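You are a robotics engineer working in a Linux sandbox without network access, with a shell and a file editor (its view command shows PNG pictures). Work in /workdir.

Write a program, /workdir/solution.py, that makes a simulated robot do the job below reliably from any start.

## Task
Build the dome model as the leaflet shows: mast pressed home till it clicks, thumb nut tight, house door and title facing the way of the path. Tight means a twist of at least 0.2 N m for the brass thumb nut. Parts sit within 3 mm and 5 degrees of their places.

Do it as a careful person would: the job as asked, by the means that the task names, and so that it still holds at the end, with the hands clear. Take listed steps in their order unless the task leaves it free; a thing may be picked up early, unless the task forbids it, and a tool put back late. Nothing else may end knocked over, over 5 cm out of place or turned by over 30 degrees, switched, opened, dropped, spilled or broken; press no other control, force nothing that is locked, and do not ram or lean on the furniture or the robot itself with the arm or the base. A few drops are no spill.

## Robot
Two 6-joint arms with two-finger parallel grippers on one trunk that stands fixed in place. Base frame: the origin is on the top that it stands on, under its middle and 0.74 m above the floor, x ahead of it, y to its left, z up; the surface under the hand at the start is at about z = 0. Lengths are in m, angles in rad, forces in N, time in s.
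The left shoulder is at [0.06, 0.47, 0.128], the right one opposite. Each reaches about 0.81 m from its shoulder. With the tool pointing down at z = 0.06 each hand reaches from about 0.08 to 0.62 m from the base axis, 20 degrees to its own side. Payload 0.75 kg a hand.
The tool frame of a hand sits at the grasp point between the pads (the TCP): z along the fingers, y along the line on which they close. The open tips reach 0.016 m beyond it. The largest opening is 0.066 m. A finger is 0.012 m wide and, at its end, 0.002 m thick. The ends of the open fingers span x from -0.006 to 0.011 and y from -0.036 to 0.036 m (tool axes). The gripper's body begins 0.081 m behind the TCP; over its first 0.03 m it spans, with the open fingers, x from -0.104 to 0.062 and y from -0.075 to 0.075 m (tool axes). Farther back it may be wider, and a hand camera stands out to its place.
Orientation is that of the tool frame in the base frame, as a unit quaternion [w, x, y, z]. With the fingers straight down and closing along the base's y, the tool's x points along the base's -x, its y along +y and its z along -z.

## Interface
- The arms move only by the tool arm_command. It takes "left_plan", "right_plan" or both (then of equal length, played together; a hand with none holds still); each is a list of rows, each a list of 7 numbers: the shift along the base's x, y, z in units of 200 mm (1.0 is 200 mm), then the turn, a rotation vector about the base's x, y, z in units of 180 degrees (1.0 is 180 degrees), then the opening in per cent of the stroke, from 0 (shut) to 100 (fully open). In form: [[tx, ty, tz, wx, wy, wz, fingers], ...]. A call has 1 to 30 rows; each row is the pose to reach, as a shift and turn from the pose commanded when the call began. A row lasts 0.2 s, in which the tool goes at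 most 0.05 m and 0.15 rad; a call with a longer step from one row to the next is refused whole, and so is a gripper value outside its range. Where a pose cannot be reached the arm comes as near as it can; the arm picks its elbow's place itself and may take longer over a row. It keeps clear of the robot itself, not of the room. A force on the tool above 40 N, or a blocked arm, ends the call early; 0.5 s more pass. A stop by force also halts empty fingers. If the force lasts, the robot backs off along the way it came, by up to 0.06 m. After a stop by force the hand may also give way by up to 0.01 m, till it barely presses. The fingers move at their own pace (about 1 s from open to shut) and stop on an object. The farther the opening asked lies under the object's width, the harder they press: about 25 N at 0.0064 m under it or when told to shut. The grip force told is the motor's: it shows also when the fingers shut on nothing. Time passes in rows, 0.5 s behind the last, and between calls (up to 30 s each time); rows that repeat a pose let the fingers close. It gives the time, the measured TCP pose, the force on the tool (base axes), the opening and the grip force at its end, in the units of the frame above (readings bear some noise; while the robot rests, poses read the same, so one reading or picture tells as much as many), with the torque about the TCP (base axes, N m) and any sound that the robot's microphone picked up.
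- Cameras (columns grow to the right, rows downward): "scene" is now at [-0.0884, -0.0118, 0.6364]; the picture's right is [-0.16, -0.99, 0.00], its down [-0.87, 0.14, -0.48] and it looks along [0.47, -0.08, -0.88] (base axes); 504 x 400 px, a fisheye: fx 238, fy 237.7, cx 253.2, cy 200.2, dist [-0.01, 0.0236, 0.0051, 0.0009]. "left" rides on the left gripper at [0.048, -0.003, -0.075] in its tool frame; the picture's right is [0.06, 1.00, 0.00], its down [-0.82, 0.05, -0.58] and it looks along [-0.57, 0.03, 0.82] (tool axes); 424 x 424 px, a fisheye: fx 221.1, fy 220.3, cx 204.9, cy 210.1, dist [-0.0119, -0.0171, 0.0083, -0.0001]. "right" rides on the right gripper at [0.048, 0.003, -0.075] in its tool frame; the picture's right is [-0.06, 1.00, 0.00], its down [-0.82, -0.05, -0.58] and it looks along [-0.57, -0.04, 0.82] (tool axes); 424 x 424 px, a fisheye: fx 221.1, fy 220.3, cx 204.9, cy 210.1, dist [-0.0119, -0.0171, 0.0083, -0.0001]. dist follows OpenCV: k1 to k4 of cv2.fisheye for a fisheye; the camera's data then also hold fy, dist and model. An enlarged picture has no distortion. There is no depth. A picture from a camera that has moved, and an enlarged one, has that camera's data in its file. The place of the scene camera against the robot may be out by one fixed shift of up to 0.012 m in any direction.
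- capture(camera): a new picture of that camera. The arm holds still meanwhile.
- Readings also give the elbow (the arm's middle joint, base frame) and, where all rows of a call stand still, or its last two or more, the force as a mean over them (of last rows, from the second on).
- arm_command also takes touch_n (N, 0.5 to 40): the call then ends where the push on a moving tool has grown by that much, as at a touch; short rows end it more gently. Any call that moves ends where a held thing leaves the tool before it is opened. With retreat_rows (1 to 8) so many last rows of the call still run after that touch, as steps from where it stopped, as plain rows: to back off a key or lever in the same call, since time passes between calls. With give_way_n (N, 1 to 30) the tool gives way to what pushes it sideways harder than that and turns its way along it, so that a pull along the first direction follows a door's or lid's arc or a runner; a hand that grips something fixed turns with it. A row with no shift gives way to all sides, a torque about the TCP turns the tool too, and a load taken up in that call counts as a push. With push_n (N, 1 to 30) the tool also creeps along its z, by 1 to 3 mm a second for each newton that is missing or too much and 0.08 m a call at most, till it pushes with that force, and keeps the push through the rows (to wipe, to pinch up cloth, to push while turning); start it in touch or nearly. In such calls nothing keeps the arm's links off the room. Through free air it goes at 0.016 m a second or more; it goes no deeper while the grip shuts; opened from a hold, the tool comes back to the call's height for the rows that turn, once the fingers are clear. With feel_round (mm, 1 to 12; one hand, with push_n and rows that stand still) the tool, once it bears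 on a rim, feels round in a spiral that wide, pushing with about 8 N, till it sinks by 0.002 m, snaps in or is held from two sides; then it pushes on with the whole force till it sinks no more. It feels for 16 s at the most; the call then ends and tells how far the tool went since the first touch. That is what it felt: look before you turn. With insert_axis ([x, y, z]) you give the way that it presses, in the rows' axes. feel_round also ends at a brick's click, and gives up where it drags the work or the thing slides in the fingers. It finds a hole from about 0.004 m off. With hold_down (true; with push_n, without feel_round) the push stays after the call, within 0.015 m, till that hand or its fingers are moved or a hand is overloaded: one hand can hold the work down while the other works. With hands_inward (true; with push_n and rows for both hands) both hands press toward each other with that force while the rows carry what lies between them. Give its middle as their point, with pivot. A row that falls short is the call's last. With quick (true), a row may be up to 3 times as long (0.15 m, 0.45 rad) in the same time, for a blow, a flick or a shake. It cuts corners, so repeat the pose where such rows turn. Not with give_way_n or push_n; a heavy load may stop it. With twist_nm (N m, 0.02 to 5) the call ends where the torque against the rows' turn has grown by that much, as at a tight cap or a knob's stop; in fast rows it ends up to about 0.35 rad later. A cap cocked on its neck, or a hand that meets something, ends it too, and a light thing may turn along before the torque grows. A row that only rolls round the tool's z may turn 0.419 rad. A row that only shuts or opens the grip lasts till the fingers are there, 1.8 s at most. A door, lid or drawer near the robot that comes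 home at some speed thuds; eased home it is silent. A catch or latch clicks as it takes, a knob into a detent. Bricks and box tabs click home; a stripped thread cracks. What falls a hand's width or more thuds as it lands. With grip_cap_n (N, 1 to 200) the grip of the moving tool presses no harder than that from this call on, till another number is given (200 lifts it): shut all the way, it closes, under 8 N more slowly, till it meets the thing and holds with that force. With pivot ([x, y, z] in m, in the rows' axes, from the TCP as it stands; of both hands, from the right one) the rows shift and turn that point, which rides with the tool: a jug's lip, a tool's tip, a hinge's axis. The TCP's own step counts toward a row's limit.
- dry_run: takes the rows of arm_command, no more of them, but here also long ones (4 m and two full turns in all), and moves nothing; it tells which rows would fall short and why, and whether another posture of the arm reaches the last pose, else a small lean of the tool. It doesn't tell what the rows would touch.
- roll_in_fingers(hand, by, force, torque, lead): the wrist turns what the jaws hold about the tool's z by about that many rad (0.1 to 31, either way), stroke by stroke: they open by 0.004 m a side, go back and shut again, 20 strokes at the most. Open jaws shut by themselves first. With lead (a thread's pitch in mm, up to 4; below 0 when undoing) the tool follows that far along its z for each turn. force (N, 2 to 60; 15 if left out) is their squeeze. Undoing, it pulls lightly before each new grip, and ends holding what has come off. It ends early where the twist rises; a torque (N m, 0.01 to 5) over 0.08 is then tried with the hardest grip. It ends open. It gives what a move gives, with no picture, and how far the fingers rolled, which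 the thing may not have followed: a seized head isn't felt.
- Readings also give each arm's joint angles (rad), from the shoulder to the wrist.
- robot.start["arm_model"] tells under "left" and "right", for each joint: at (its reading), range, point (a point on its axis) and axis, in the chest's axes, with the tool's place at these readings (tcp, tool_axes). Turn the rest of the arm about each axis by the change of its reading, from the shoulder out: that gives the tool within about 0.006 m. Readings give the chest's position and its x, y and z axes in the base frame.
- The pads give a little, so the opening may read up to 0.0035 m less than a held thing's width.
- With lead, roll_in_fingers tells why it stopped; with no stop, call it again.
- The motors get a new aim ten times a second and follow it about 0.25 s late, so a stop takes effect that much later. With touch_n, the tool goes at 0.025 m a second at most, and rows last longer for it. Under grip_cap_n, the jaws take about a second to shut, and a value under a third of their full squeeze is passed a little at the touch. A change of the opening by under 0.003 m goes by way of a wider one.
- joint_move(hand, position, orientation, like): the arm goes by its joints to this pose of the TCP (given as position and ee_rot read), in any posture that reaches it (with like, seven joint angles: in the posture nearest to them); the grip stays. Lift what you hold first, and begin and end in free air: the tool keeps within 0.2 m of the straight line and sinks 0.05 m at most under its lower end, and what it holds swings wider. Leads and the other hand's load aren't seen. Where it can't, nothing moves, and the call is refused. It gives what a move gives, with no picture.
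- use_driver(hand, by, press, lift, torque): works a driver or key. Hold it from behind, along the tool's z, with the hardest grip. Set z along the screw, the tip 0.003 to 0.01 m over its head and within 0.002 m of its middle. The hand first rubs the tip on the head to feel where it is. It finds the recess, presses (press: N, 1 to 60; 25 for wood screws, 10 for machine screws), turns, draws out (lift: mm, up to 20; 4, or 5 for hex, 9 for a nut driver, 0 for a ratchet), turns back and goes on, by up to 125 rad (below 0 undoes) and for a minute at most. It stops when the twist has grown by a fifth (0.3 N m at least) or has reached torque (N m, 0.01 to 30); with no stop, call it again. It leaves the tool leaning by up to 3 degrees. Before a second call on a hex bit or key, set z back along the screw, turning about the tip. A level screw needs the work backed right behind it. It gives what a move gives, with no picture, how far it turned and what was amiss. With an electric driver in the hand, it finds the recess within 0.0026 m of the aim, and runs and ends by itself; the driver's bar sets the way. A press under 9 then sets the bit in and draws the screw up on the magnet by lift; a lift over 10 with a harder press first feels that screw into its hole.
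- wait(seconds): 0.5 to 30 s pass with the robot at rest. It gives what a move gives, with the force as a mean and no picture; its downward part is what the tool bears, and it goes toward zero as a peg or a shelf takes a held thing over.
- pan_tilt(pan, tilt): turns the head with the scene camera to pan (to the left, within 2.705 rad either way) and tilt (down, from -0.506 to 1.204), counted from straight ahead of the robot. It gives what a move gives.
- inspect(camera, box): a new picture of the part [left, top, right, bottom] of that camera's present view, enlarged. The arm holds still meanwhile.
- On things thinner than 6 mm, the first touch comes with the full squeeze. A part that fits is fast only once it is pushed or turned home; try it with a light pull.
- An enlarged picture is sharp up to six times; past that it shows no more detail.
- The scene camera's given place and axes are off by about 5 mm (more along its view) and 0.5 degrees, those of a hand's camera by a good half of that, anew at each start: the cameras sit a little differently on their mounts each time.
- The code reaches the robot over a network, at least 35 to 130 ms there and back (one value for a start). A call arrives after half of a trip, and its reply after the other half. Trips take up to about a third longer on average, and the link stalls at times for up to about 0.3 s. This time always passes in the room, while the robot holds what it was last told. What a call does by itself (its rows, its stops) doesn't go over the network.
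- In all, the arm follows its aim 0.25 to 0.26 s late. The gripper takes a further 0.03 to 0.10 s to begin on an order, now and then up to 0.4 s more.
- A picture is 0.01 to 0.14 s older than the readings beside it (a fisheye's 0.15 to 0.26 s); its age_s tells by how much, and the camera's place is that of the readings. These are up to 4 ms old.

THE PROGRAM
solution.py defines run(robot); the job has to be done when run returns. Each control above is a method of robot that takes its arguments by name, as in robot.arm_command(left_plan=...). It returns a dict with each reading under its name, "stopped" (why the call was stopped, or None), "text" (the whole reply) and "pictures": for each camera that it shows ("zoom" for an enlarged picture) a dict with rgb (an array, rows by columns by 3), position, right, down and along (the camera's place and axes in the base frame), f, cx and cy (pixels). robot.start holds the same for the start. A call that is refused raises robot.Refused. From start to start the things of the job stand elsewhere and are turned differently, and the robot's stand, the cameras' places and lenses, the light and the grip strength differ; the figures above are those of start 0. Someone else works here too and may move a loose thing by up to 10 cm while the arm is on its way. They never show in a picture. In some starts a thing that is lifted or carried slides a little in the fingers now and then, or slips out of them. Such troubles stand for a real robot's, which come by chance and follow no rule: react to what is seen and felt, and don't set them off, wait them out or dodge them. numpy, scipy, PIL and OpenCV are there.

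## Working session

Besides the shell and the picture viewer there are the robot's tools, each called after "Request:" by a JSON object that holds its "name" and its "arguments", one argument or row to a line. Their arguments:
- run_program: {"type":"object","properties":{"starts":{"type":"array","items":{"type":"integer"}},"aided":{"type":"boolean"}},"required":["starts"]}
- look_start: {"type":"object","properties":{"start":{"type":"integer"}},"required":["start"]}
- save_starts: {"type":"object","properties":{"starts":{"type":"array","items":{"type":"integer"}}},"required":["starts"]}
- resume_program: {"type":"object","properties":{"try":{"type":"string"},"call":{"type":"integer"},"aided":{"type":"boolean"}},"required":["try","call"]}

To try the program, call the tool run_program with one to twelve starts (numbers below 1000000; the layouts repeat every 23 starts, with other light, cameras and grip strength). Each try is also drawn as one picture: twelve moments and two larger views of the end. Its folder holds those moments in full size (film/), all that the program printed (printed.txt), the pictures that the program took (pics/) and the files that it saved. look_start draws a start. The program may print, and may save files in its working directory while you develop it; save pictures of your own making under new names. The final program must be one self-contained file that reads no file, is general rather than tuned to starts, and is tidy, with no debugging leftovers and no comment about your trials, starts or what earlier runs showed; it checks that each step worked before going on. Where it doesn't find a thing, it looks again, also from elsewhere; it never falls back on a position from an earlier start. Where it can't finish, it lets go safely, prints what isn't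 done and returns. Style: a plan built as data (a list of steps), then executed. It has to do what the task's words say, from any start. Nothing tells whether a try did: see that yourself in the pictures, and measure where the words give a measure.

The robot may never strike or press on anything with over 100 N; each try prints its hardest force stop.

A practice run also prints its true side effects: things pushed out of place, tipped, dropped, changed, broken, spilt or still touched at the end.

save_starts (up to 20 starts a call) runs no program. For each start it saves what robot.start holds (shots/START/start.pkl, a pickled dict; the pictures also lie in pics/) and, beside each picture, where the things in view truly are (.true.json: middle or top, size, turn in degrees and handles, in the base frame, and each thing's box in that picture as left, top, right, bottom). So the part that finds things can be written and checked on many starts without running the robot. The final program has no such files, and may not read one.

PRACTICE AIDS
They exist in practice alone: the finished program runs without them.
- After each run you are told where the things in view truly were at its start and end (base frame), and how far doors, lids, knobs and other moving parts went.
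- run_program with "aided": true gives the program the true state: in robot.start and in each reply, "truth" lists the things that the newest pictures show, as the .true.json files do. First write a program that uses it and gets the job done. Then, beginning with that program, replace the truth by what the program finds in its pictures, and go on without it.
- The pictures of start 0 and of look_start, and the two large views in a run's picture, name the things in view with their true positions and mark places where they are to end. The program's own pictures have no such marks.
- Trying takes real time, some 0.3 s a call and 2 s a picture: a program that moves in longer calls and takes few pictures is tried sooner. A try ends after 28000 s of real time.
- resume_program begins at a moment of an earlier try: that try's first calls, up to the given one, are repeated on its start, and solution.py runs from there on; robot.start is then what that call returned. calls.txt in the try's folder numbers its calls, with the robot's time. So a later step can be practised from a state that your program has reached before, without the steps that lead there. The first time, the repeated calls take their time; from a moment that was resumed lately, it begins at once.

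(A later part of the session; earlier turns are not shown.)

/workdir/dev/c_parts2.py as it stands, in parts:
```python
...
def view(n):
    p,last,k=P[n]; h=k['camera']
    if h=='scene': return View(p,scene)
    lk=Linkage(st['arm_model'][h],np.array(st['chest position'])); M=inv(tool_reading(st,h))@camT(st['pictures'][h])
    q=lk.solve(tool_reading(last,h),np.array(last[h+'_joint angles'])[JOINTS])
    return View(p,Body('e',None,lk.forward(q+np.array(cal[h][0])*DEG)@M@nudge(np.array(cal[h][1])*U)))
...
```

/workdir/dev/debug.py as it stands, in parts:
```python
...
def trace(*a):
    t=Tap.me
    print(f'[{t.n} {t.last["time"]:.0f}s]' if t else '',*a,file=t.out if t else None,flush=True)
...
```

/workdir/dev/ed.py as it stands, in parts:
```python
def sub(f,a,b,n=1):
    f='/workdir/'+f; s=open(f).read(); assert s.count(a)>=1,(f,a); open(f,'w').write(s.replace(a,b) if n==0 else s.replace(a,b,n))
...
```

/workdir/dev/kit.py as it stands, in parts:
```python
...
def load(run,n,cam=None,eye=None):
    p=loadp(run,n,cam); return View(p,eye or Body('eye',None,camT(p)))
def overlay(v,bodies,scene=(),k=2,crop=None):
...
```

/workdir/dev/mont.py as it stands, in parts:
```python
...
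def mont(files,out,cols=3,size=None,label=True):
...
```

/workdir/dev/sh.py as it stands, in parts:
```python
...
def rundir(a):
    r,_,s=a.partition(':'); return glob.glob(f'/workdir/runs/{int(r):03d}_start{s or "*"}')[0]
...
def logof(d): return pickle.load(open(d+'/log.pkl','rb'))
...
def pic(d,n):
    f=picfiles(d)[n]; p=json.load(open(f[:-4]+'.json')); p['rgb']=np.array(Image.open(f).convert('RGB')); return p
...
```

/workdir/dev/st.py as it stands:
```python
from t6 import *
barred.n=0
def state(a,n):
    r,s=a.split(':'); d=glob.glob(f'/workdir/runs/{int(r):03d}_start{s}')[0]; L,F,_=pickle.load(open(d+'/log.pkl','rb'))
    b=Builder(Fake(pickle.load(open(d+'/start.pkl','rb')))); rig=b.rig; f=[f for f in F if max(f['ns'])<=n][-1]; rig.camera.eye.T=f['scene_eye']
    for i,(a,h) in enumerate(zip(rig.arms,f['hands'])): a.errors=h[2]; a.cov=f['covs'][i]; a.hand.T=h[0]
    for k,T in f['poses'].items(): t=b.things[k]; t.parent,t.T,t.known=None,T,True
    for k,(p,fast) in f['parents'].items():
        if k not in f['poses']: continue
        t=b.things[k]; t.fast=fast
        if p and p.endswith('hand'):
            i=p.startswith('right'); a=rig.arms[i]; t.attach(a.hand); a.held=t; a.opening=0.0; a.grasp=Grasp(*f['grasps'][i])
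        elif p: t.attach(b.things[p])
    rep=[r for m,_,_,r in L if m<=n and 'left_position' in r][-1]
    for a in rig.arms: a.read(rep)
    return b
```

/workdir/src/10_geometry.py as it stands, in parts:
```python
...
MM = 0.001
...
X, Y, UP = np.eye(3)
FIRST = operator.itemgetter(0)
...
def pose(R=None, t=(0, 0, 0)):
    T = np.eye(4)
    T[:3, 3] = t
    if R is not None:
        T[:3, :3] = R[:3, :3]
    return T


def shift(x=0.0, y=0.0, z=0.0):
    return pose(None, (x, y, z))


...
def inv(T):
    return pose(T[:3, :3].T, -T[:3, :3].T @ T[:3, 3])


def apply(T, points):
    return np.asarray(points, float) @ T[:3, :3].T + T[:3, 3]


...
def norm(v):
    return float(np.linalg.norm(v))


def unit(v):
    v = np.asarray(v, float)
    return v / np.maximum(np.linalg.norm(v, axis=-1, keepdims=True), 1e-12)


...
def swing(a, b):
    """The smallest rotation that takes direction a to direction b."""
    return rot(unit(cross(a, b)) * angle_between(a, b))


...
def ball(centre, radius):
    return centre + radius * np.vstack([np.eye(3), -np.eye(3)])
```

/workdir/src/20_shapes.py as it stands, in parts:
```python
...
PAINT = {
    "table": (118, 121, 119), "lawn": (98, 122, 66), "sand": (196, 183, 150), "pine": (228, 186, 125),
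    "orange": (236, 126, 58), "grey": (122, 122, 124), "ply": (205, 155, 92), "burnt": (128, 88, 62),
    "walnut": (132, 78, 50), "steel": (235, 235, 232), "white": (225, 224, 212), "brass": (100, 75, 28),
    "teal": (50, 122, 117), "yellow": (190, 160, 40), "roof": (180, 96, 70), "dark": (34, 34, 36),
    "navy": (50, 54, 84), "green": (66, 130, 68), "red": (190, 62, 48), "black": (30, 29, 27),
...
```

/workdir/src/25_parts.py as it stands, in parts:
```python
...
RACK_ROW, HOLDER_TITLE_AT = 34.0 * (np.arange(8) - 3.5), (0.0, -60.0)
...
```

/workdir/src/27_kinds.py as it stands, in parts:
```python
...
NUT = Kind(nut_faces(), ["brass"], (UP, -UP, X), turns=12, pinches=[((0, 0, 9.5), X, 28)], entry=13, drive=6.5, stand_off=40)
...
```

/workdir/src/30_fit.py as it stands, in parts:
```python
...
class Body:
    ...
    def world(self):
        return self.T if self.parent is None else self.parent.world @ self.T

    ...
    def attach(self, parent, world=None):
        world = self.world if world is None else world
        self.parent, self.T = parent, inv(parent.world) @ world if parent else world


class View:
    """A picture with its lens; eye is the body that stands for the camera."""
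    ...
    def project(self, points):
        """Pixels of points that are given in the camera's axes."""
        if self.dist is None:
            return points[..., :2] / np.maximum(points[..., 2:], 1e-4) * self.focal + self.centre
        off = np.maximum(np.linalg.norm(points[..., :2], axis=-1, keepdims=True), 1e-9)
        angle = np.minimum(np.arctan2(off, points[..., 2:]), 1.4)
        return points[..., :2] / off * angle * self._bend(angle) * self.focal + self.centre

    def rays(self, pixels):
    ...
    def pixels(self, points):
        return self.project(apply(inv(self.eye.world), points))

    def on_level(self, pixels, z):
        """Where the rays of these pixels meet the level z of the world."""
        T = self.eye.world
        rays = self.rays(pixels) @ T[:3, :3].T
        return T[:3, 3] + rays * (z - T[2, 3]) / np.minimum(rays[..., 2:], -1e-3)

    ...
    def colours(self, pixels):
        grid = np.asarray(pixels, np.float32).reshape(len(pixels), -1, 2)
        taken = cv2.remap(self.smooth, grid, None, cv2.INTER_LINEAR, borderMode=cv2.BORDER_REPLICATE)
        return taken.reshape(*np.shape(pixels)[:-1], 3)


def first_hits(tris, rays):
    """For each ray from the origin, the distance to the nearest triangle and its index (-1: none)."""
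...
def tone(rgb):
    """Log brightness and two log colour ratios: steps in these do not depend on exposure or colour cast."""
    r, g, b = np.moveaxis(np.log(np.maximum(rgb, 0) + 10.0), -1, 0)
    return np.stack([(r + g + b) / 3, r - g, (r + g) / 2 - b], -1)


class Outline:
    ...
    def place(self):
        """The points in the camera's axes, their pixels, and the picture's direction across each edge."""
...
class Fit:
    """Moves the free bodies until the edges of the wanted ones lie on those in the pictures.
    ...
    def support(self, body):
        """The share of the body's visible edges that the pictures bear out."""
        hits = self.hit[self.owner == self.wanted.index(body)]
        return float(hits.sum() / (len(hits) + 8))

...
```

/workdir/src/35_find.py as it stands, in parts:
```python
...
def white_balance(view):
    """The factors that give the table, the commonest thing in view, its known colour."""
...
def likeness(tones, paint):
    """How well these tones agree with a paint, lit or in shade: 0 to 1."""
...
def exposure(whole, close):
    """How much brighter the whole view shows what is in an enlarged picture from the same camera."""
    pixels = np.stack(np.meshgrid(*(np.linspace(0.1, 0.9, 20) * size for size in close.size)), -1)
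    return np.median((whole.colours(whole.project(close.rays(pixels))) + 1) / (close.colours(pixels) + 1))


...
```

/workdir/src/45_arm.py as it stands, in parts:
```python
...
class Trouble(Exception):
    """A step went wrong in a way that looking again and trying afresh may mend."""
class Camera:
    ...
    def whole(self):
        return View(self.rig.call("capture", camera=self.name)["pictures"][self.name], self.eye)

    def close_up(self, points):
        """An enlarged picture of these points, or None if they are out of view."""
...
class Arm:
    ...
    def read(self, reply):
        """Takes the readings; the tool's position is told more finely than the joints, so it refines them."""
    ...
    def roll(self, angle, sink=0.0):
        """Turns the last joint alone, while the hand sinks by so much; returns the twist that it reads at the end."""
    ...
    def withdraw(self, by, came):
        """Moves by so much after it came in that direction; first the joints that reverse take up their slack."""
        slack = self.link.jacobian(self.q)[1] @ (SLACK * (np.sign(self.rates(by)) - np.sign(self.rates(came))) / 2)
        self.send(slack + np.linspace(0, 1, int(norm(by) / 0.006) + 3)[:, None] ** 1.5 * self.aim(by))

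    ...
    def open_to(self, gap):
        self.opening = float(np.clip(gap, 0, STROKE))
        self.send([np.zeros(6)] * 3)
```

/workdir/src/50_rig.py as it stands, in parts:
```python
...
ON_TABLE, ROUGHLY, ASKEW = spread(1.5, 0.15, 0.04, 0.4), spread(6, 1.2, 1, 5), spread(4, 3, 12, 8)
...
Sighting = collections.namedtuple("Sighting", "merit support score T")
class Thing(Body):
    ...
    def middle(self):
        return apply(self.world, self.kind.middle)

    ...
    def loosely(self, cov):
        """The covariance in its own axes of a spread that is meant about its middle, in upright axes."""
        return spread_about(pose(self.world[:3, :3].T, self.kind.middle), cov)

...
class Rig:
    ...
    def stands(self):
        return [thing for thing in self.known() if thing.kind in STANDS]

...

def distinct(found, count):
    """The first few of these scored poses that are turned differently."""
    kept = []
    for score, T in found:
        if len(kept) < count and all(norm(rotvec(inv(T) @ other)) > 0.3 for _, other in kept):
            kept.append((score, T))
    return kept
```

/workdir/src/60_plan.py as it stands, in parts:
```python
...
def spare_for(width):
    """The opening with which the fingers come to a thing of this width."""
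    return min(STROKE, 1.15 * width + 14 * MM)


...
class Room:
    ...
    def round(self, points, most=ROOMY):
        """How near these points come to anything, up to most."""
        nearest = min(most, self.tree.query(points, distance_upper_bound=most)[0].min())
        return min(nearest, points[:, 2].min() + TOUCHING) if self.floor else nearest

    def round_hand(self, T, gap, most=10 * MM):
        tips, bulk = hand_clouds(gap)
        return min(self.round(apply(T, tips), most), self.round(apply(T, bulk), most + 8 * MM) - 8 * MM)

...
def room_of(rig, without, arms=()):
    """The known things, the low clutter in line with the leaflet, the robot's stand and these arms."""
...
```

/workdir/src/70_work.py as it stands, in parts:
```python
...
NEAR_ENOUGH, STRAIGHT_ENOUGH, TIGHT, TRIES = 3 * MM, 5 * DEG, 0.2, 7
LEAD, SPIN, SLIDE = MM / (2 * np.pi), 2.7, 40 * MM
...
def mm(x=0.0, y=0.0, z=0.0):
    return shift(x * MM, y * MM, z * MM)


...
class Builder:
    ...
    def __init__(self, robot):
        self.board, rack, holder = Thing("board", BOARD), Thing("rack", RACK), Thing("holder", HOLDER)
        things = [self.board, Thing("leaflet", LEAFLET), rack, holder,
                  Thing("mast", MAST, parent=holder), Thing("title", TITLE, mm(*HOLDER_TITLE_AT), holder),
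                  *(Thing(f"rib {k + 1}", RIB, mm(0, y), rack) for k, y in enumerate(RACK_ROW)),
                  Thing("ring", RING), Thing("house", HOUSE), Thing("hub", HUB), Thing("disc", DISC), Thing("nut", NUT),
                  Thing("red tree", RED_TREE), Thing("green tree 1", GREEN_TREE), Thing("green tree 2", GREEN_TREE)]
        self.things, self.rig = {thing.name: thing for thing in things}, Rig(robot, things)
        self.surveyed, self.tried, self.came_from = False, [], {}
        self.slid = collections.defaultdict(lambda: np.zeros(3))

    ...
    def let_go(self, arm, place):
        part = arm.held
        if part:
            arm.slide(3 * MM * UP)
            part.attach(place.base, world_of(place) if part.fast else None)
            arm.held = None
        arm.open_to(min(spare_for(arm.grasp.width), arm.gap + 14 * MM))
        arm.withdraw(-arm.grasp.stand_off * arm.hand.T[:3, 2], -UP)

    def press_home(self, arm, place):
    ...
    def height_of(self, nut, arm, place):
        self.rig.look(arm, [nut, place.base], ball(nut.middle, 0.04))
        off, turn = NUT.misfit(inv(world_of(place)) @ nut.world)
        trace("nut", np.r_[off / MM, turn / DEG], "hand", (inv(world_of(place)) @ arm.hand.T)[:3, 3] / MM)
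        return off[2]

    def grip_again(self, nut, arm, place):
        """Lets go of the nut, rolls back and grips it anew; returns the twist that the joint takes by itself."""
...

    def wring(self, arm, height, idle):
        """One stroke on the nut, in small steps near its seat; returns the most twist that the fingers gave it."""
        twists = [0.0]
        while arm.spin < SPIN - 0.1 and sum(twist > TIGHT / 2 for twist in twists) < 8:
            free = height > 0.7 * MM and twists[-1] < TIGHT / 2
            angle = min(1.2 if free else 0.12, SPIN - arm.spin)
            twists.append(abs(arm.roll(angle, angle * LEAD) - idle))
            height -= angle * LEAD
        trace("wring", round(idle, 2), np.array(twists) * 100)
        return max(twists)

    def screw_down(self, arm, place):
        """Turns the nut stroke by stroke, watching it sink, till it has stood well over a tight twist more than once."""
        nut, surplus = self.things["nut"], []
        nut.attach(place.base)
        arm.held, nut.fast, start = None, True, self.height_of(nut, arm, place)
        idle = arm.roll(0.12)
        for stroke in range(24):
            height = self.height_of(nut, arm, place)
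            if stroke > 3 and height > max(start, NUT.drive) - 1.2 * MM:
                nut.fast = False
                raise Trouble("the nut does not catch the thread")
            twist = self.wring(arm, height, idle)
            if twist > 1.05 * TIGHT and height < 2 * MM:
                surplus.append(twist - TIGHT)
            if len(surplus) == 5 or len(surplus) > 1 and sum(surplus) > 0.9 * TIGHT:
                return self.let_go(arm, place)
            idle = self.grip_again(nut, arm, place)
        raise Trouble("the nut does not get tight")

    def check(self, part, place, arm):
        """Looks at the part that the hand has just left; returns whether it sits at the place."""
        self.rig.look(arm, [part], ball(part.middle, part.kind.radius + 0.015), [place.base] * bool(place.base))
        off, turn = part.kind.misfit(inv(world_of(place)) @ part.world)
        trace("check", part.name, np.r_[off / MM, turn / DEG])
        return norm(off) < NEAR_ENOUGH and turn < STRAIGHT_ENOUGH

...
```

View /workdir/v/a.png

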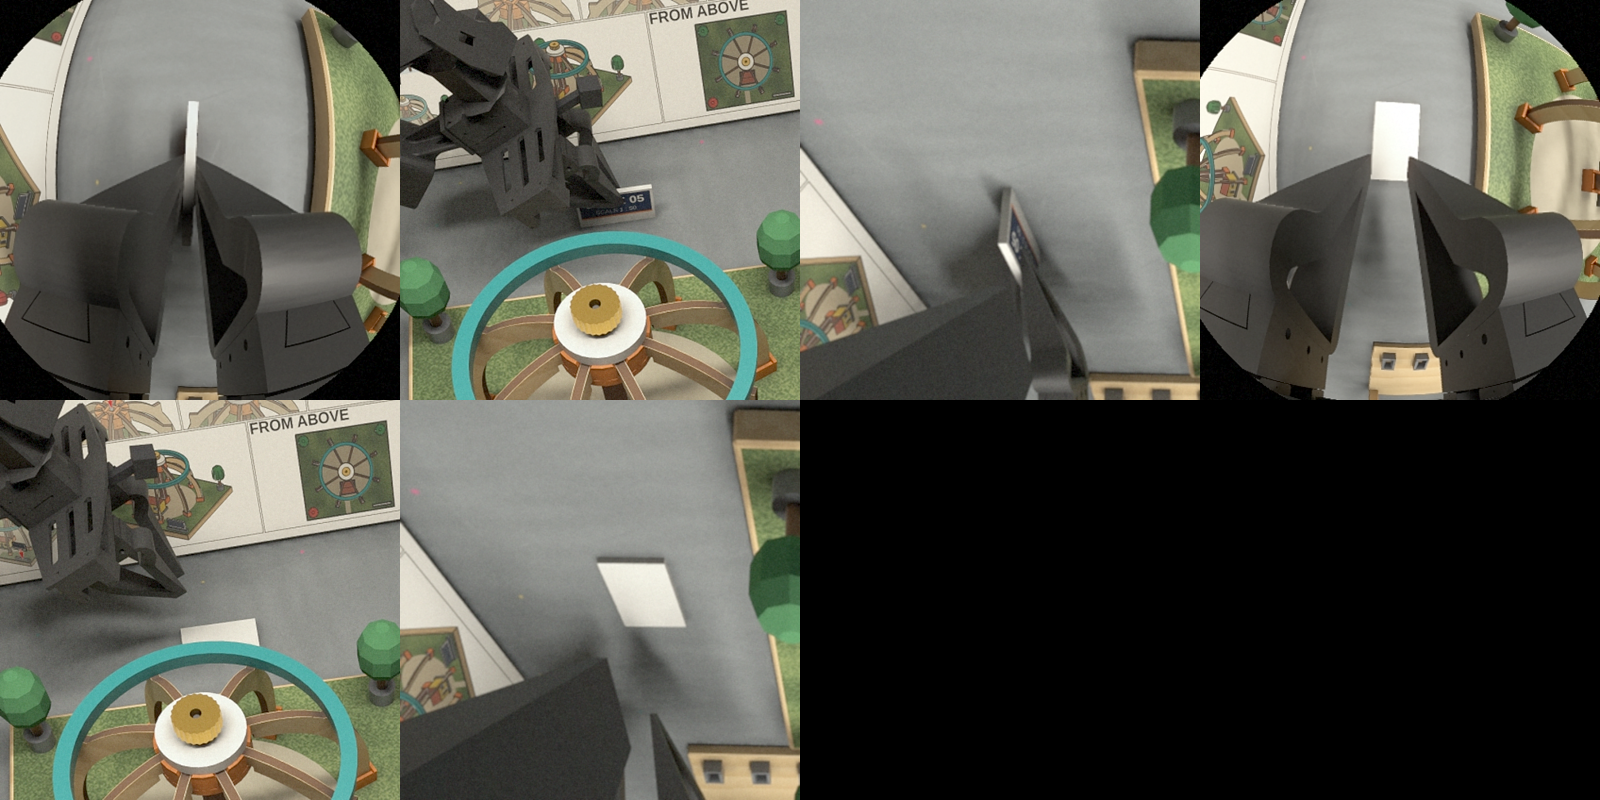

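```bash
cd /workdir && cat dev/ed.py dev/kit.py dev/mk.sh && python3 - <<'E'
import sys; sys.path.insert(0,'dev')
from ed import *
f='src/70_work.py'
s=open(f).read()
a=s.index("    def wring(self"); b=s.index("    def check(self")
s=s[:a]+'''    def wring(self, arm, height, idle):
        """One stroke on the nut, in small steps near its seat; returns the most twist that the fingers gave it.

        A tight nut works its way out of fingers that slip on it, so the stroke ends when they begin to close.
        """
        twists, least_gap = [0.0], arm.gap - 1.6 * MM
        while arm.spin < SPIN - 0.1 and arm.gap > least_gap and sum(twist > TIGHT for twist in twists) < 4:
            angle = min(0.12 if twists[-1] > TIGHT / 2 else 0.3 if height < 2 * MM else 1.2, SPIN - arm.spin)
            twists.append(abs(arm.roll(angle, angle * LEAD) - idle))
            height -= angle * LEAD
        trace("wring", round(idle, 2), np.array(twists) * 100)
        return max(twists)

    def screw_down(self, arm, place):
        """Turns the nut stroke by stroke, watching it sink, till it has stood well over a tight twist more than once."""
        nut = self.things["nut"]
        nut.attach(place.base)
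        arm.held, nut.fast, start = None, True, self.height_of(nut, arm, place)
        idle = arm.roll(0.12) if start > 2.5 * MM else self.grip_again(nut, arm, place)
        for stroke in range(24):
            height = self.height_of(nut, arm, place)
            if stroke > 3 and height > max(start, NUT.drive) - 1.2 * MM:
                nut.fast = False
                raise Trouble("the nut does not catch the thread")
            twist = self.wring(arm, height, idle)
            if twist > 1.05 * TIGHT and height < 2.5 * MM:
                self.surplus.append(twist - TIGHT)
            if len(self.surplus) > 4 or len(self.surplus) > 1 and sum(self.surplus) > 0.9 * TIGHT:
                return self.let_go(arm, place)
            idle = self.grip_again(nut, arm, place)
        raise Trouble("the nut does not get tight")

'''+s[b:]
s=s.replace("self.surveyed, self.tried, self.came_from = False, [], {}","self.surveyed, self.tried, self.came_from, self.surplus = False, [], {}, []")
s=s.replace('''        arm.open_to(min(spare_for(arm.grasp.width), arm.gap + 14 * MM))
        arm.withdraw(-arm.grasp.stand_off * arm.hand.T[:3, 2], -UP)
''','''        gap, back = min(spare_for(arm.grasp.width), arm.gap + 14 * MM), -arm.grasp.stand_off * arm.hand.T[:3, 2]
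        if part and not place.base:
            room, poses = room_of(self.rig, [part]), [shift(*back * k / 2) @ arm.hand.T for k in range(3)]
            gap += 18 * MM * all(room.round_hand(T, gap + 18 * MM) > 5 * MM for T in poses)
        arm.open_to(gap)
        arm.withdraw(back, -UP)
''')
open(f,'w').write(s)
E
cd dev; cat > an22.py <<'E'
from sh import *
d=rundir('27:43'); L=logof(d)[0]
ns=[n for n,name,k,r in L if name=='capture' and k['camera']=='scene']; print(ns)
V=[View(pic(d,n),None) for n in (ns[0],992,[n for n in ns if n>992][0])]
ims=[]
for a,b in ((0,1),(1,2)):
    off=tone(V[b].smooth)-tone(V[a].smooth); print(np.median(off,axis=(0,1)).round(3).tolist(),(1.48*np.median(np.abs(off-np.median(off,axis=(0,1))),axis=(0,1))).round(3).tolist()); off-=np.median(off,axis=(0,1))
    c=1-np.exp(-0.5*((off/(0.1,0.05,0.05))**2).sum(-1)); ims.append((np.dstack([c]*3)*255).astype(np.uint8)[80:400,40:460])
mont(ims,'/workdir/v/a.png',2,780)
print(pic(d,994)['rgb'].shape)
E
python3 an22.py
```

```text
def sub(f,a,b,n=1):
    f='/workdir/'+f; s=open(f).read(); assert s.count(a)>=1,(f,a); open(f,'w').write(s.replace(a,b) if n==0 else s.replace(a,b,n))
def between(f,a,b,new):
    """replaces from a up to (not including) b"""
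    f='/workdir/'+f; s=open(f).read(); i=s.index(a); j=s.index(b,i+len(a)) if b else len(s); open(f,'w').write(s[:i]+new+s[j:])
import sys,json,glob,pickle,time,os
sys.path.insert(0,'/workdir/dev')
for _f in sorted(glob.glob('/workdir/src/[0-9]*.py')): exec(compile(open(_f).read(),_f,'exec'))
exec(open('/workdir/dev/debug.py').read())
from PIL import Image
from mont import mont
np.set_printoptions(precision=2,suppress=True,linewidth=160)
def camT(p):
    R=np.array([p['right'],p['down'],p['along']],float).T; u,_,v=np.linalg.svd(R); return pose(u@v,p['position'])
def loadp(run,n,cam=None):
    f=glob.glob(f'/workdir/runs/{run:03d}_*/pics/{n:03d}_{cam or "*"}.png')[0]
    p=json.load(open(f[:-4]+'.json')); p['rgb']=np.array(Image.open(f).convert('RGB')); return p
def load(run,n,cam=None,eye=None):
    p=loadp(run,n,cam); return View(p,eye or Body('eye',None,camT(p)))
def overlay(v,bodies,scene=(),k=2,crop=None):
    im=cv2.resize(v.rgb,None,fx=k,fy=k,interpolation=cv2.INTER_CUBIC)
    o=Outline(v,bodies,scene,most=3000)
    if len(o.owner):
        P,px,ac=o.place(); off,mer=o.search(px,ac,4)
        good=(mer*np.exp(-0.5*(off/1.2)**2)).max(1)>0.06
        for p,gd in zip(px,good):
            q=((p+0.5)*k-0.5); cv2.circle(im,(int(round(q[0]*8)),int(round(q[1]*8))),6,(0,255,255) if gd else (255,0,255),-1,cv2.LINE_AA,3)
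    if crop: im=im[crop[1]*k:crop[3]*k,crop[0]*k:crop[2]*k]
    return im
def ortho(v,F,xr,yr,res,grid=10):
    xs=np.arange(xr[0],xr[1],res); ys=np.arange(yr[1],yr[0],-res)
    X,Y=np.meshgrid(xs,ys); uv=v.pixels(apply(F,np.c_[X.ravel(),Y.ravel(),np.zeros(X.size)]*MM)).astype(np.float32).reshape(*X.shape,2)
    im=cv2.remap(v.rgb,uv[...,0],uv[...,1],cv2.INTER_CUBIC); o=im.copy()
    gx=np.arange(np.ceil(xr[0]/grid),xr[1]/grid)*grid; gy=np.arange(np.ceil(yr[0]/grid),yr[1]/grid)*grid
    for x in gx: c=int(round((x-xr[0])/res)); cv2.line(o,(c,0),(c,len(ys)),(255,255,255),1)
    for y in gy: c=int(round((yr[1]-y)/res)); cv2.line(o,(0,c),(len(xs),c),(255,255,255),1)
    im=cv2.addWeighted(im,0.8,o,0.2,0)
    for x in gx: cv2.putText(im,f'{x:.0f}',(int(round((x-xr[0])/res))-8,10),0,0.35,(255,255,0))
    for y in gy: cv2.putText(im,f'{y:.0f}',(0,int(round((yr[1]-y)/res))+3),0,0.35,(255,255,0))
    return im
def calibrate(views,builders,p,names,free,scene=(),rounds=((10,3),(6,1.5),(4,1),(3,0.7)),fixed=(),psig=3.0):
    """builders: {body: f(p)->faces}; refines p[names] and the free poses"""
    bodies=list(builders)+list(fixed); fr=list(free); first=[b.T.copy() for b in fr]; sig=np.concatenate([np.sqrt(np.diag(free[b])) for b in fr]); p0=dict(p)
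    def mk(q):
        cache={}
        for b,f in builders.items():
            if f not in cache: cache[f]=Shape(f(q))
        return {b:cache[f] for b,f in builders.items()}
    for reach,width in rounds:
        S=mk(p)
        for b in builders: b.shape=S[b]
        dS=[]
        for n in names:
            q=dict(p); q[n]+=0.01; S2=mk(q)
            dS.append([(S2[b].ends-b.shape.ends)/0.01 if b in builders and S2[b].ends.shape==b.shape.ends.shape else np.zeros_like(b.shape.ends) for b in bodies])
        rows=[]
        for v in views:
            sub=getattr(v,'only',bodies); o=Outline(v,sub,scene,most=1200)
            if not len(o.owner): continue
            o.owner=np.array([bodies.index(b) for b in sub])[o.owner]; o.bodies=bodies
            P,px,ac=o.place(); off,mer=o.search(px,ac,reach); J=o.slopes(P,px,ac,fr)*sig
            R=np.array([(inv(v.eye.world)@b.world)[:3,:3] for b in bodies])[o.owner]
            Jp=np.zeros((len(P),len(names)))
            for k in range(len(names)):
                d=np.zeros((len(P),3))
                for i in range(len(bodies)):
                    m=o.owner==i; e=o.edge[m,0].astype(int); t=o.edge[m,1:]; d[m]=dS[k][i][e,0]*(1-t)+dS[k][i][e,1]*t
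                Jp[:,k]=((v.project(P+0.001*np.einsum('nij,nj->ni',R,d))-px)*ac).sum(1)/0.001*psig
            rows.append((np.c_[J,Jp],off,mer))
        J,off,mer=(np.concatenate(x) for x in zip(*rows))
        moved=np.r_[np.concatenate([six_of(inv(T)@b.T) for T,b in zip(first,fr)])/sig,[(p[n]-p0[n])/psig for n in names]]
        x=np.zeros(J.shape[1])
        for w in np.geomspace(width,max(0.6,width/2),6):
            W=mer*np.exp(-0.5*((off-(J@x)[:,None])/w)**2); W/=W.sum(1,keepdims=True)+0.06; tr=0.3/(w*w+0.3)
            H=tr*(J.T*W.sum(1))@J+np.eye(len(x)); x=np.linalg.solve(H,tr*J.T@(W*off).sum(1)-moved)
        for b,s in zip(fr,(x[:len(sig)]*sig).reshape(-1,6)): b.T=b.T@nudge(s)
        for n,d in zip(names,x[len(sig):]*psig): p[n]+=d
    sd=np.sqrt(np.diag(np.linalg.inv(H)))[len(sig):]*psig
    print('rms',np.sqrt((W*(off-(J@x)[:,None])**2).sum()/W.sum()).round(2),'inl',W.sum(1).mean().round(2),' '.join(f'{n}={p[n]:.2f}({s:.2f})' for n,s in zip(names,sd)))
    S=mk(p)
    for b in builders: b.shape=S[b]
    return p
def loadlog(run,start='*'):
    return pickle.load(open(glob.glob(f'/workdir/runs/{run:03d}_start{start}/log.pkl')[0],'rb'))
def pics_of(L): return {n:(list(r['pictures'].values())[0],last,k) for n,name,k,r,last in L if r.get('pictures')}
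U=np.array([MM]*3+[DEG]*3)
def sd(C): return np.sqrt(np.diag(C))/U
def plot(series,size=(800,260),title=''):
    im=np.full((size[1],size[0],3),255,np.uint8); A=np.concatenate([np.asarray(s,float) for s in series]); lo,hi=A.min(),A.max()+1e-9
    cols=[(200,0,0),(0,0,220),(0,150,0),(200,120,0),(150,0,150),(0,150,150),(90,90,90)]; st=10**np.floor(np.log10((hi-lo)/2)); st*=2 if (hi-lo)/st>12 else 1
    Y=lambda y:size[1]-8-(y-lo)/(hi-lo)*(size[1]-24)
    for y in np.arange(np.ceil(lo/st),hi/st)*st: cv2.line(im,(30,int(Y(y))),(size[0],int(Y(y))),(225,225,225)); cv2.putText(im,f'{y:g}',(0,int(Y(y))+3),0,0.35,(0,0,0))
    for s,c in zip(series,cols):
        p=np.c_[30+np.arange(len(s))*(size[0]-35)/max(len(s)-1,1),Y(np.asarray(s,float))].astype(np.int32); cv2.polylines(im,[p],False,c,1,cv2.LINE_AA)
        for x in p: cv2.circle(im,tuple(map(int,x)),1,c,-1)
    cv2.putText(im,title,(34,11),0,0.45,(0,0,0)); return im
def truth(s):
    seen={}
    for f in glob.glob(f'/workdir/shots/{s}/pics/*.true.json'):
        d=json.load(open(f))
        for t in (d if isinstance(d,list) else d.get('things',d)): seen[(t['name'],tuple(t['centre']))]=t
    return list(seen.values())
def shot(s): return pickle.load(open(f'/workdir/shots/{s}/start.pkl','rb'))
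#!/bin/bash
# usage: mk.sh file...   (src modules below 90 + debug + given dev files)
cd /workdir; cat src/[0-8]*.py dev/debug.py "$@" > solution.py; python -m py_compile solution.py && wc -l solution.py
[9, 35, 162, 549, 992, 1040, 1088, 1136, 1251, 1288]
[0.0, -0.0, -0.0] [0.00800000037997961, 0.004999999888241291, 0.004000000189989805]
[-0.0, -0.0, 0.0] [0.006000000052154064, 0.004000000189989805, 0.004000000189989805]
(504, 504, 3)
```

View /workdir/v/a.png

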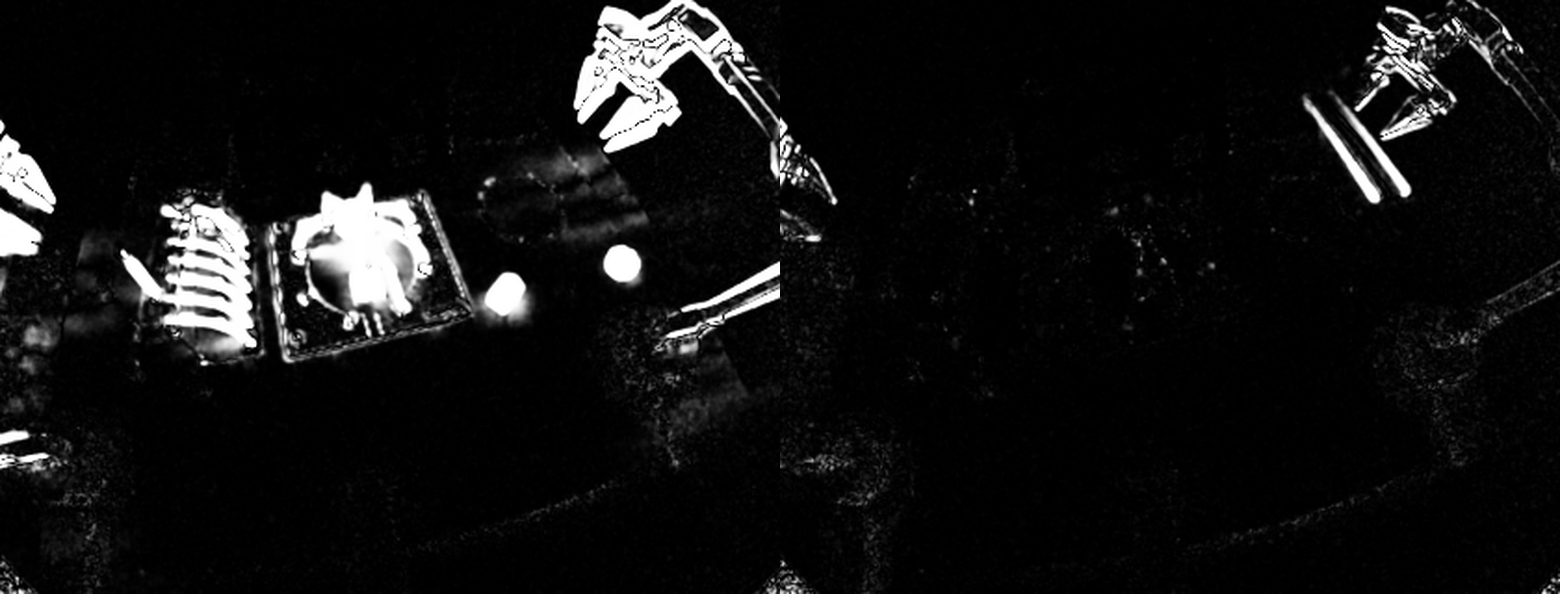

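```bash
cd /workdir && grep -n "surplus\|18 \* MM" src/70_work.py && nproc && free -g | head -2
```

```text
34:        self.surveyed, self.tried, self.came_from, self.surplus = False, [], {}, []
198:            gap += 18 * MM * all(room.round_hand(T, gap + 18 * MM) > 5 * MM for T in poses)
258:                self.surplus.append(twist - TIGHT)
259:            if len(self.surplus) > 4 or len(self.surplus) > 1 and sum(self.surplus) > 0.9 * TIGHT:
2
               total        used        free      shared  buff/cache   available
Mem:               3           0           3           0           0           3
```

```bash
cd /workdir && cat > src/37_fallen.py <<'E'


# ---------------------------------------------------------------- searching for a part that may lie anyhow

def changes(old, new):
    """For each pixel of two pictures from one place, how surely it shows something else now: 0 to 1."""
    off = tone(new.smooth) - tone(old.smooth)
    off -= np.median(off, axis=(0, 1))
    return (1 - np.exp(-0.5 * ((off / (0.14, 0.06, 0.06)) ** 2).sum(-1))).astype(np.float32)


def silhouette(view, tris, grow=0):
    """The pixels of the view that these triangles cover, or come so near to."""
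    tris, mask = apply(inv(view.eye.world), tris), np.zeros(view.size[::-1], np.uint8)
    for corners in view.project(tris[(unit(tris)[..., 2] > 0.4).all(1)]):
        cv2.fillConvexPoly(mask, np.round(corners).astype(np.int32), 1)
    return cv2.dilate(mask, np.ones((2 * grow + 1,) * 2)) > 0


class Evidence:
    """How much more each pixel of a view looks like each of some paints than like the known scene behind it.

    unchanged may tell for any pixels how surely they show what they showed before; below zero, it cannot tell.
    """

    def __init__(self, view, balance, paints, scene, unchanged=None):
        self.view, self.to_eye, self.step = view, inv(view.eye.world), 2 if view.dist else 3
        self.pixels = np.stack(np.meshgrid(*(np.arange(0, size, self.step) for size in view.size)), -1)
        scene, inside = [body for body in scene if body is not view.eye.parent], view.inside(self.pixels, 1)
        tris = np.concatenate([apply(self.to_eye @ body.world, body.shape.tris) for body in scene])
        self.depth, behind = np.zeros(inside.shape), np.full(inside.shape, -1)
        self.depth[inside], behind[inside] = first_hits(tris, view.rays(self.pixels[inside]))
        grounds, ground = np.unique(np.vstack([*(body.shape.paints for body in scene), PAINT["table"]]), axis=0, return_inverse=True)
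        tones = tone(view.colours(self.pixels) * balance)
        usual = np.choose(ground.ravel()[behind], [likeness(tones, paint) for paint in grounds])
        likes = np.array([likeness(tones, paint) for paint in paints])
        self.maps = 0.5 * (likes - usual) - 0.1 * (1 - likes.max(0))
        if unchanged:
            same = unchanged(self.pixels)
            self.maps = np.where(same < 0, self.maps, (0.3 + 0.7 * likes) * (1 - same) - np.maximum(same, 0.4 * usual) * 0.8)

    def blurred(self, metres, near):
        """The maps with their good pixels spread by so much at this place."""
        width = metres / norm(apply(self.to_eye, near)) * self.view.focal[0] / self.step
        return np.array([0.5 * (cv2.GaussianBlur(m, (0, 0), width) + cv2.GaussianBlur(cv2.dilate(m, np.ones((2 * int(width) + 1,) * 2)), (0, 0), width))
                         for m in self.maps.astype(np.float32)])

    def tally(self, maps, points, normals, painted):
        """The evidence over the silhouettes of sets of points that stand for equal parts of a surface."""
        points, normals = apply(self.to_eye, points), normals @ self.to_eye[:3, :3].T
        far = np.linalg.norm(points, axis=-1)
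        column, row = np.moveaxis(np.clip(np.round(self.view.project(points) / self.step), 0, np.array(self.depth.shape[::-1]) - 1).astype(int), -1, 0)
        facing = np.maximum(0, -(points * normals).sum(-1)) / far
        return (maps[painted, row, column] * facing * (far < self.depth[row, column] + 3 * MM)).mean(-1)
E
sed -n 1,12p runs/027_start43/pics/1006_right.json | head -c 600; python3 - <<'E'
import pickle,glob
L=pickle.load(open('/workdir/runs/027_start43/log.pkl','rb'))[0]
print([(n,k) for n,name,k,r in L if name=='capture' and 990<n<1230])
print([t for n,name,k,r in L if n==994 for t in r['truth'] if 'rib' in t['name']][:8])
E
```

```text
{"position": [0.187, -0.1262, 0.114], "right": [-0.3685, 0.9279, 0.0571], "down": [-0.0566, -0.0837, 0.9949], "along": [0.9279, 0.3634, 0.0833], "f": 221.1, "cx": 204.9, "cy": 210.1, "fy": 220.3, "dist": [-0.0119, -0.0171, 0.0083, -0.0001], "model": "fisheye", "age_s": 0.171}[(992, {'camera': 'scene'}), (1008, {'camera': 'left'}), (1019, {'camera': 'right'}), (1023, {'camera': 'right'}), (1040, {'camera': 'scene'}), (1057, {'camera': 'left'}), (1066, {'camera': 'right'}), (1070, {'camera': 'right'}), (1088, {'camera': 'scene'}), (1105, {'camera': 'left'}), (1116, {'camera': 'right'}), (1120, {'camera': 'right'}), (1136, {'camera': 'scene'}), (1153, {'camera': 'left'}), (1159, {'camera': 'right'}), (1166, {'camera': 'left'}), (1175, {'camera': 'right'}), (1183, {'camera': 'left'}), (1190, {'camera': 'right'}), (1196, {'camera': 'left'}), (1205, {'camera': 'right'}), (1213, {'camera': 'left'}), (1228, {'camera': 'right'})]
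[{'name': 'plywood rib', 'centre': [0.37, -0.105, 0.085], 'size': [0.096, 0.006, 0.131], 'yaw': -65.0, 'tilt': 0, 'foot_top_z': [0.02, 0.151]}, {'name': 'plywood rib', 'centre': [0.403, -0.069, 0.085], 'size': [0.096, 0.006, 0.131], 'yaw': -20.0, 'tilt': 0, 'foot_top_z': [0.02, 0.151]}, {'name': 'plywood rib', 'centre': [0.366, 0.012, 0.085], 'size': [0.096, 0.006, 0.131], 'yaw': 70.0, 'tilt': 1, 'foot_top_z': [0.02, 0.151]}, {'name': 'plywood rib', 'centre': [0.322, -0.106, 0.085], 'size': [0.096, 0.006, 0.131], 'yaw': -110.0, 'tilt': 0, 'foot_top_z': [0.02, 0.151]}, {'name': 'plywood rib', 'centre': [0.402, -0.021, 0.085], 'size': [0.096, 0.006, 0.131], 'yaw': 25.0, 'tilt': 0, 'foot_top_z': [0.02, 0.151]}, {'name': 'plywood rib', 'centre': [0.287, -0.074, 0.085], 'size': [0.096, 0.006, 0.131], 'yaw': -155.0, 'tilt': 0, 'foot_top_z': [0.02, 0.151]}, {'name': 'plywood rib', 'centre': [0.429, 0.22, 0.081], 'size': [0.096, 0.006, 0.131], 'yaw': -91.0, 'tilt': 9, 'foot_top_z': [0.009, 0.153]}, {'name': 'plywood rib', 'centre': [0.476, 0.2, 0.074], 'size': [0.096, 0.006, 0.131], 'yaw': -89.0, 'tilt': 0, 'foot_top_z': [0.009, 0.14]}]
```

```bash
cd /workdir && cat > src/37_fallen.py <<'E'


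# ---------------------------------------------------------------- searching for a part that may lie anyhow

def changes(old, new):
    """For each pixel of two pictures from one place, how surely it shows something else now: 0 to 1."""
    off = tone(new.smooth) - tone(old.smooth)
    off -= np.median(off, axis=(0, 1))
    return (1 - np.exp(-0.5 * ((off / (0.14, 0.06, 0.06)) ** 2).sum(-1))).astype(np.float32)


def at_pixels(image, pixels):
    """The values of an image at the pixels nearest to these."""
    column, row = np.moveaxis(np.clip(np.round(pixels), 0, np.array(image.shape[1::-1]) - 1).astype(int), -1, 0)
    return image[row, column]


def silhouette(view, tris, grow=0):
    """The pixels of the view that these triangles cover, or come so near to."""
    tris, mask = apply(inv(view.eye.world), tris), np.zeros(view.size[::-1], np.uint8)
    for corners in view.project(tris[(unit(tris)[..., 2] > 0.4).all(1)]):
        cv2.fillConvexPoly(mask, np.round(corners).astype(np.int32), 1)
    return cv2.dilate(mask, np.ones((2 * grow + 1,) * 2)) > 0


class Aspects:
    """How a part looks from all round: for each direction, the area that it shows and points spread over that."""

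    def __init__(self, kind):
        self.kind, rng, found = kind, np.random.default_rng(0), []
        self.paints, painted = np.unique(kind.shape.paints, axis=0, return_inverse=True)
        rays = unit(np.c_[rng.uniform(-kind.radius, kind.radius, (4000, 2)), np.ones(4000)])
        self.directions = unit(rng.normal(size=(300, 3)))
        for direction in self.directions:
            T = pose(swing(direction, -UP), UP) @ shift(*-kind.middle)
            depth, index = first_hits(apply(T, kind.shape.tris), rays)
            hits = np.resize(np.flatnonzero(index >= 0), 64)
            found.append(((index >= 0).mean(), apply(inv(T), rays[hits] * depth[hits, None]) - kind.middle, painted.ravel()[index[hits]]))
        areas, self.points, self.painted = map(np.array, zip(*found))
        self.areas = areas / areas.mean()

    def scores(self, witnesses, turns, middles):
        """How well the witnesses bear out each of these poses, given by its rotation matrix and its middle."""
        total = 0
        for witness in witnesses:
            to_eye = inv(witness.view.eye.world)
            R, t = to_eye[:3, :3] @ turns, apply(to_eye, middles)[:, None]
            side = (-(t @ R)[:, 0] @ self.directions.T).argmax(1)
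            total += self.areas[side] * witness.evidence(self.points[side] @ R.swapaxes(1, 2) + t, self.painted[side]).mean(1)
        return total

    def likeliest(self, witnesses, places):
        """The poses that the witnesses bear out best, climbed to from many that pass through these places."""
        kind, rng, count = self.kind, np.random.default_rng(0), 30000
        turns, corners = Rotation.random(count, 0).as_matrix(), self.points[:, 0]
        middles = rng.choice(places, count) - (turns @ rng.choice(corners, count)[..., None])[..., 0]
        for stage, size in enumerate(np.geomspace(0.16, 0.03, 24)):
            if stage % 4 == 0:
                for witness in witnesses:
                    witness.blur(0.4 * size * kind.radius, np.mean(places, 0))
            middles[:, 2] -= np.minimum(0, (turns[:, 2] @ corners.T).min(1) + middles[:, 2])
            scores = self.scores(witnesses, turns, middles).reshape(-1, 12 if stage else 1)
            kept = (scores.argmax(1) + scores.shape[1] * np.arange(len(scores)))[np.argsort(-scores.max(1))[:int(900 * 0.88 ** stage)]]
            best = [(score, pose(R, middle - R @ kind.middle)) for score, R, middle in zip(scores.ravel()[kept], turns[kept], middles[kept])]
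            steps = size * rng.normal(size=(len(kept), 12, 6)) * np.linspace(0, 1, 12)[:, None]
            turns = Rotation.from_rotvec(2 * steps.reshape(-1, 6)[:, 3:]).as_matrix() @ turns[kept].repeat(12, 0)
            middles = kind.radius * steps.reshape(-1, 6)[:, :3] + middles[kept].repeat(12, 0)
        return best


class Witness:
    """How much more each pixel of a view looks like each of some paints than like the known scene.

    changed may tell for any pixels how surely they show something new; below zero, it cannot tell.
    """

    def __init__(self, view, balance, paints, scene, changed=None):
        self.view, self.step = view, 2 if view.dist else 3
        pixels = np.stack(np.meshgrid(*(np.arange(0, size, self.step) for size in view.size)), -1)
        scene, inside = [body for body in scene if body is not view.eye.parent], view.inside(pixels, 1)
        tris = np.concatenate([apply(inv(view.eye.world) @ body.world, body.shape.tris) for body in scene])
        self.depth, behind = np.zeros(inside.shape), np.full(inside.shape, -1)
        self.depth[inside], behind[inside] = first_hits(tris, view.rays(pixels[inside]))
        grounds, ground = np.unique(np.vstack([*(body.shape.paints for body in scene), PAINT["table"]]), axis=0, return_inverse=True)
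        tones = tone(view.colours(pixels) * balance)
        usual = np.choose(ground.ravel()[behind], [likeness(tones, paint) for paint in grounds])
        likes = np.array([likeness(tones, paint) for paint in paints])
        self.sharp = 0.5 * (likes - usual) - 0.1 * (1 - likes.max(0))
        if changed:
            new = changed(pixels)
            self.sharp = np.where(new < 0, self.sharp, (0.3 + 0.7 * likes) * new - 0.8 * np.maximum(1 - new, 0.4 * usual))
        self.maps = self.sharp = self.sharp.astype(np.float32)

    def blur(self, metres, place):
        """Spreads the good pixels by so much at this place."""
        width = metres / norm(place - self.view.eye.at) * self.view.focal[0] / self.step
        self.maps = np.array([cv2.GaussianBlur(m + cv2.dilate(m, np.ones((2 * int(width) + 1,) * 2)), (0, 0), width) / 2 for m in self.sharp])

    def evidence(self, points, painted):
        """For points in the camera's axes, each of one of the paints; a hidden one has none."""
        cell = at_pixels(np.arange(self.depth.size).reshape(self.depth.shape), self.view.project(points) / self.step)
        shown = np.linalg.norm(points, axis=-1) < self.depth.ravel()[cell] + 3 * MM
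        return self.maps.reshape(len(self.maps), -1)[painted, cell] * shown
E
python3 - <<'E'
import sys; sys.path.insert(0,'/workdir/dev')
from ed import *
sub('src/50_rig.py','''

def distinct(found, count):''','''
    def find_fallen(self, part, view):
        """Searches with all three cameras for the part where the scene has changed since the last remembered view."""
        (earlier, old), aspects, kind = self.remembered, Aspects(part.kind), part.kind
        part.known, balance = False, white_balance(view)
        new = np.where(silhouette(view, apply(old[part], part.shape.tris), 2), -1, changes(earlier, view))
        tones = tone(view.smooth * balance)
        heat = np.maximum(new, 0) * np.max([likeness(tones, paint) for paint in aspects.paints if paint.sum() > 120], axis=0)
        heat = cv2.GaussianBlur(heat, (0, 0), 0.4 * kind.radius * view.focal[0] / 0.7)
        pixel = np.array(np.unravel_index(heat.argmax(), heat.shape)[::-1])
        spot = view.on_level(pixel, 0.03)
        close = self.camera.close_up(ball(spot, 1.8 * kind.radius + 0.01))
        witnesses = [Witness(close, balance * exposure(view, close), aspects.paints, self.scene(),
                             lambda pixels: at_pixels(new, view.project(close.rays(pixels))))]
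        for side in (arm.camera.whole() for arm in self.arms):
            self.fit([side], self.stands(), {}, [], reaches=(24, 10, 4))
            witnesses.append(Witness(side, white_balance(side), aspects.paints, self.scene()))
        good = np.argwhere(witnesses[0].sharp.max(0) > 0.5 * witnesses[0].sharp.max())[:, ::-1] * witnesses[0].step
        places = np.vstack([close.on_level(good, z) for z in np.arange(0, 0.16, 0.01)])
        found = distinct(aspects.likeliest(witnesses, places), 8)
        self.dbg = witnesses, found
        views = [close] + [arm.camera.close_up(ball(apply(found[0][1], kind.middle), 1.4 * kind.radius)) for arm in self.arms]
        views, sightings = [view for view in views if view], []
        for score, T in found:
            part.attach(None, T)
            for _ in range(2):
                fit = Fit(views, [part], {part: part.loosely(ASKEW)}, self.scene(), (20, 8, 4))
            sightings.append(Sighting(fit.support(part) + 0.2 * score / found[0][0], fit.support(part), score, part.T))
            trace("fallen", part.name, part.middle / MM, part.T[2, :3], f'{fit.support(part):.2f}/{score:.2f}', fit.hit.sum())
        best = max(sightings, key=FIRST)
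        part.T, part.known = best.T, best.support > 0.55
        return part.known


def distinct(found, count):''')
E
cd dev; cat > an23.py <<'E'
from st import *
from sh import pic,rundir
b=state('27:43',1008); rig=b.rig; d=rundir('27:43'); P=b.things['rib 7']
old=b.things['rack'].world@mm(0,RACK_ROW[6])
rig.remembered=(View(pic(d,549),rig.camera.eye),{P:old}); whole=View(pic(d,992),rig.camera.eye)
rig.camera.close_up=lambda p:View(pic(d,994),rig.camera.eye)
L=rig.arms[0]; L.camera.whole=lambda:View(pic(d,1008),L.camera.eye); L.camera.close_up=lambda p:L.camera.whole(); rig.arms=[L]
t0=time.time(); print(rig.find_fallen(P,whole),time.time()-t0)
W,found=rig.dbg
ims=[np.dstack([np.clip(128+160*w.sharp[i],0,255)]*3).astype(np.uint8) for w in W for i in range(2)]
ims+=[overlay(w.view,[P],rig.scene()) for w in W]
mont(ims,'/workdir/v/a.png',3,500)
E
python3 an23.py
```

```text
   fit [0]  board:0.87 rack:0.90 holder:0.92 | left hand[-0.4 0.2 -0.4 0. -0.1 -0.2]
 fallen rib 7 [339.75 -38.16 120.14] [ 0.72 -0.24  0.66] 0.59/0.64 73
 fallen rib 7 [339.37  -5.29 122.98] [ 0.95 -0.31 -0.03] 0.61/0.61 128
 fallen rib 7 [337.51 -16.27 123.52] [ 0.47  0.66  0.59] 0.59/0.61 102
 fallen rib 7 [339.06 -36.66 128.52] [ 0.91  0.17  0.37] 0.58/0.60 71
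 fallen rib 7 [ 396.39  212.18   72.9 ] [ 0.8   0.27 -0.53] 0.71/0.60 152
 fallen rib 7 [326.5  -16.76 137.07] [ 0.37  0.54  0.76] 0.55/0.60 102
 fallen rib 7 [ 400.13  214.82   70.95] [ 0.26 -0.88  0.39] 0.63/0.59 135
 fallen rib 7 [ 410.4   220.47   80.71] [-0.16 -0.    0.99] 0.94/0.58 203
True 4.4800474643707275
```

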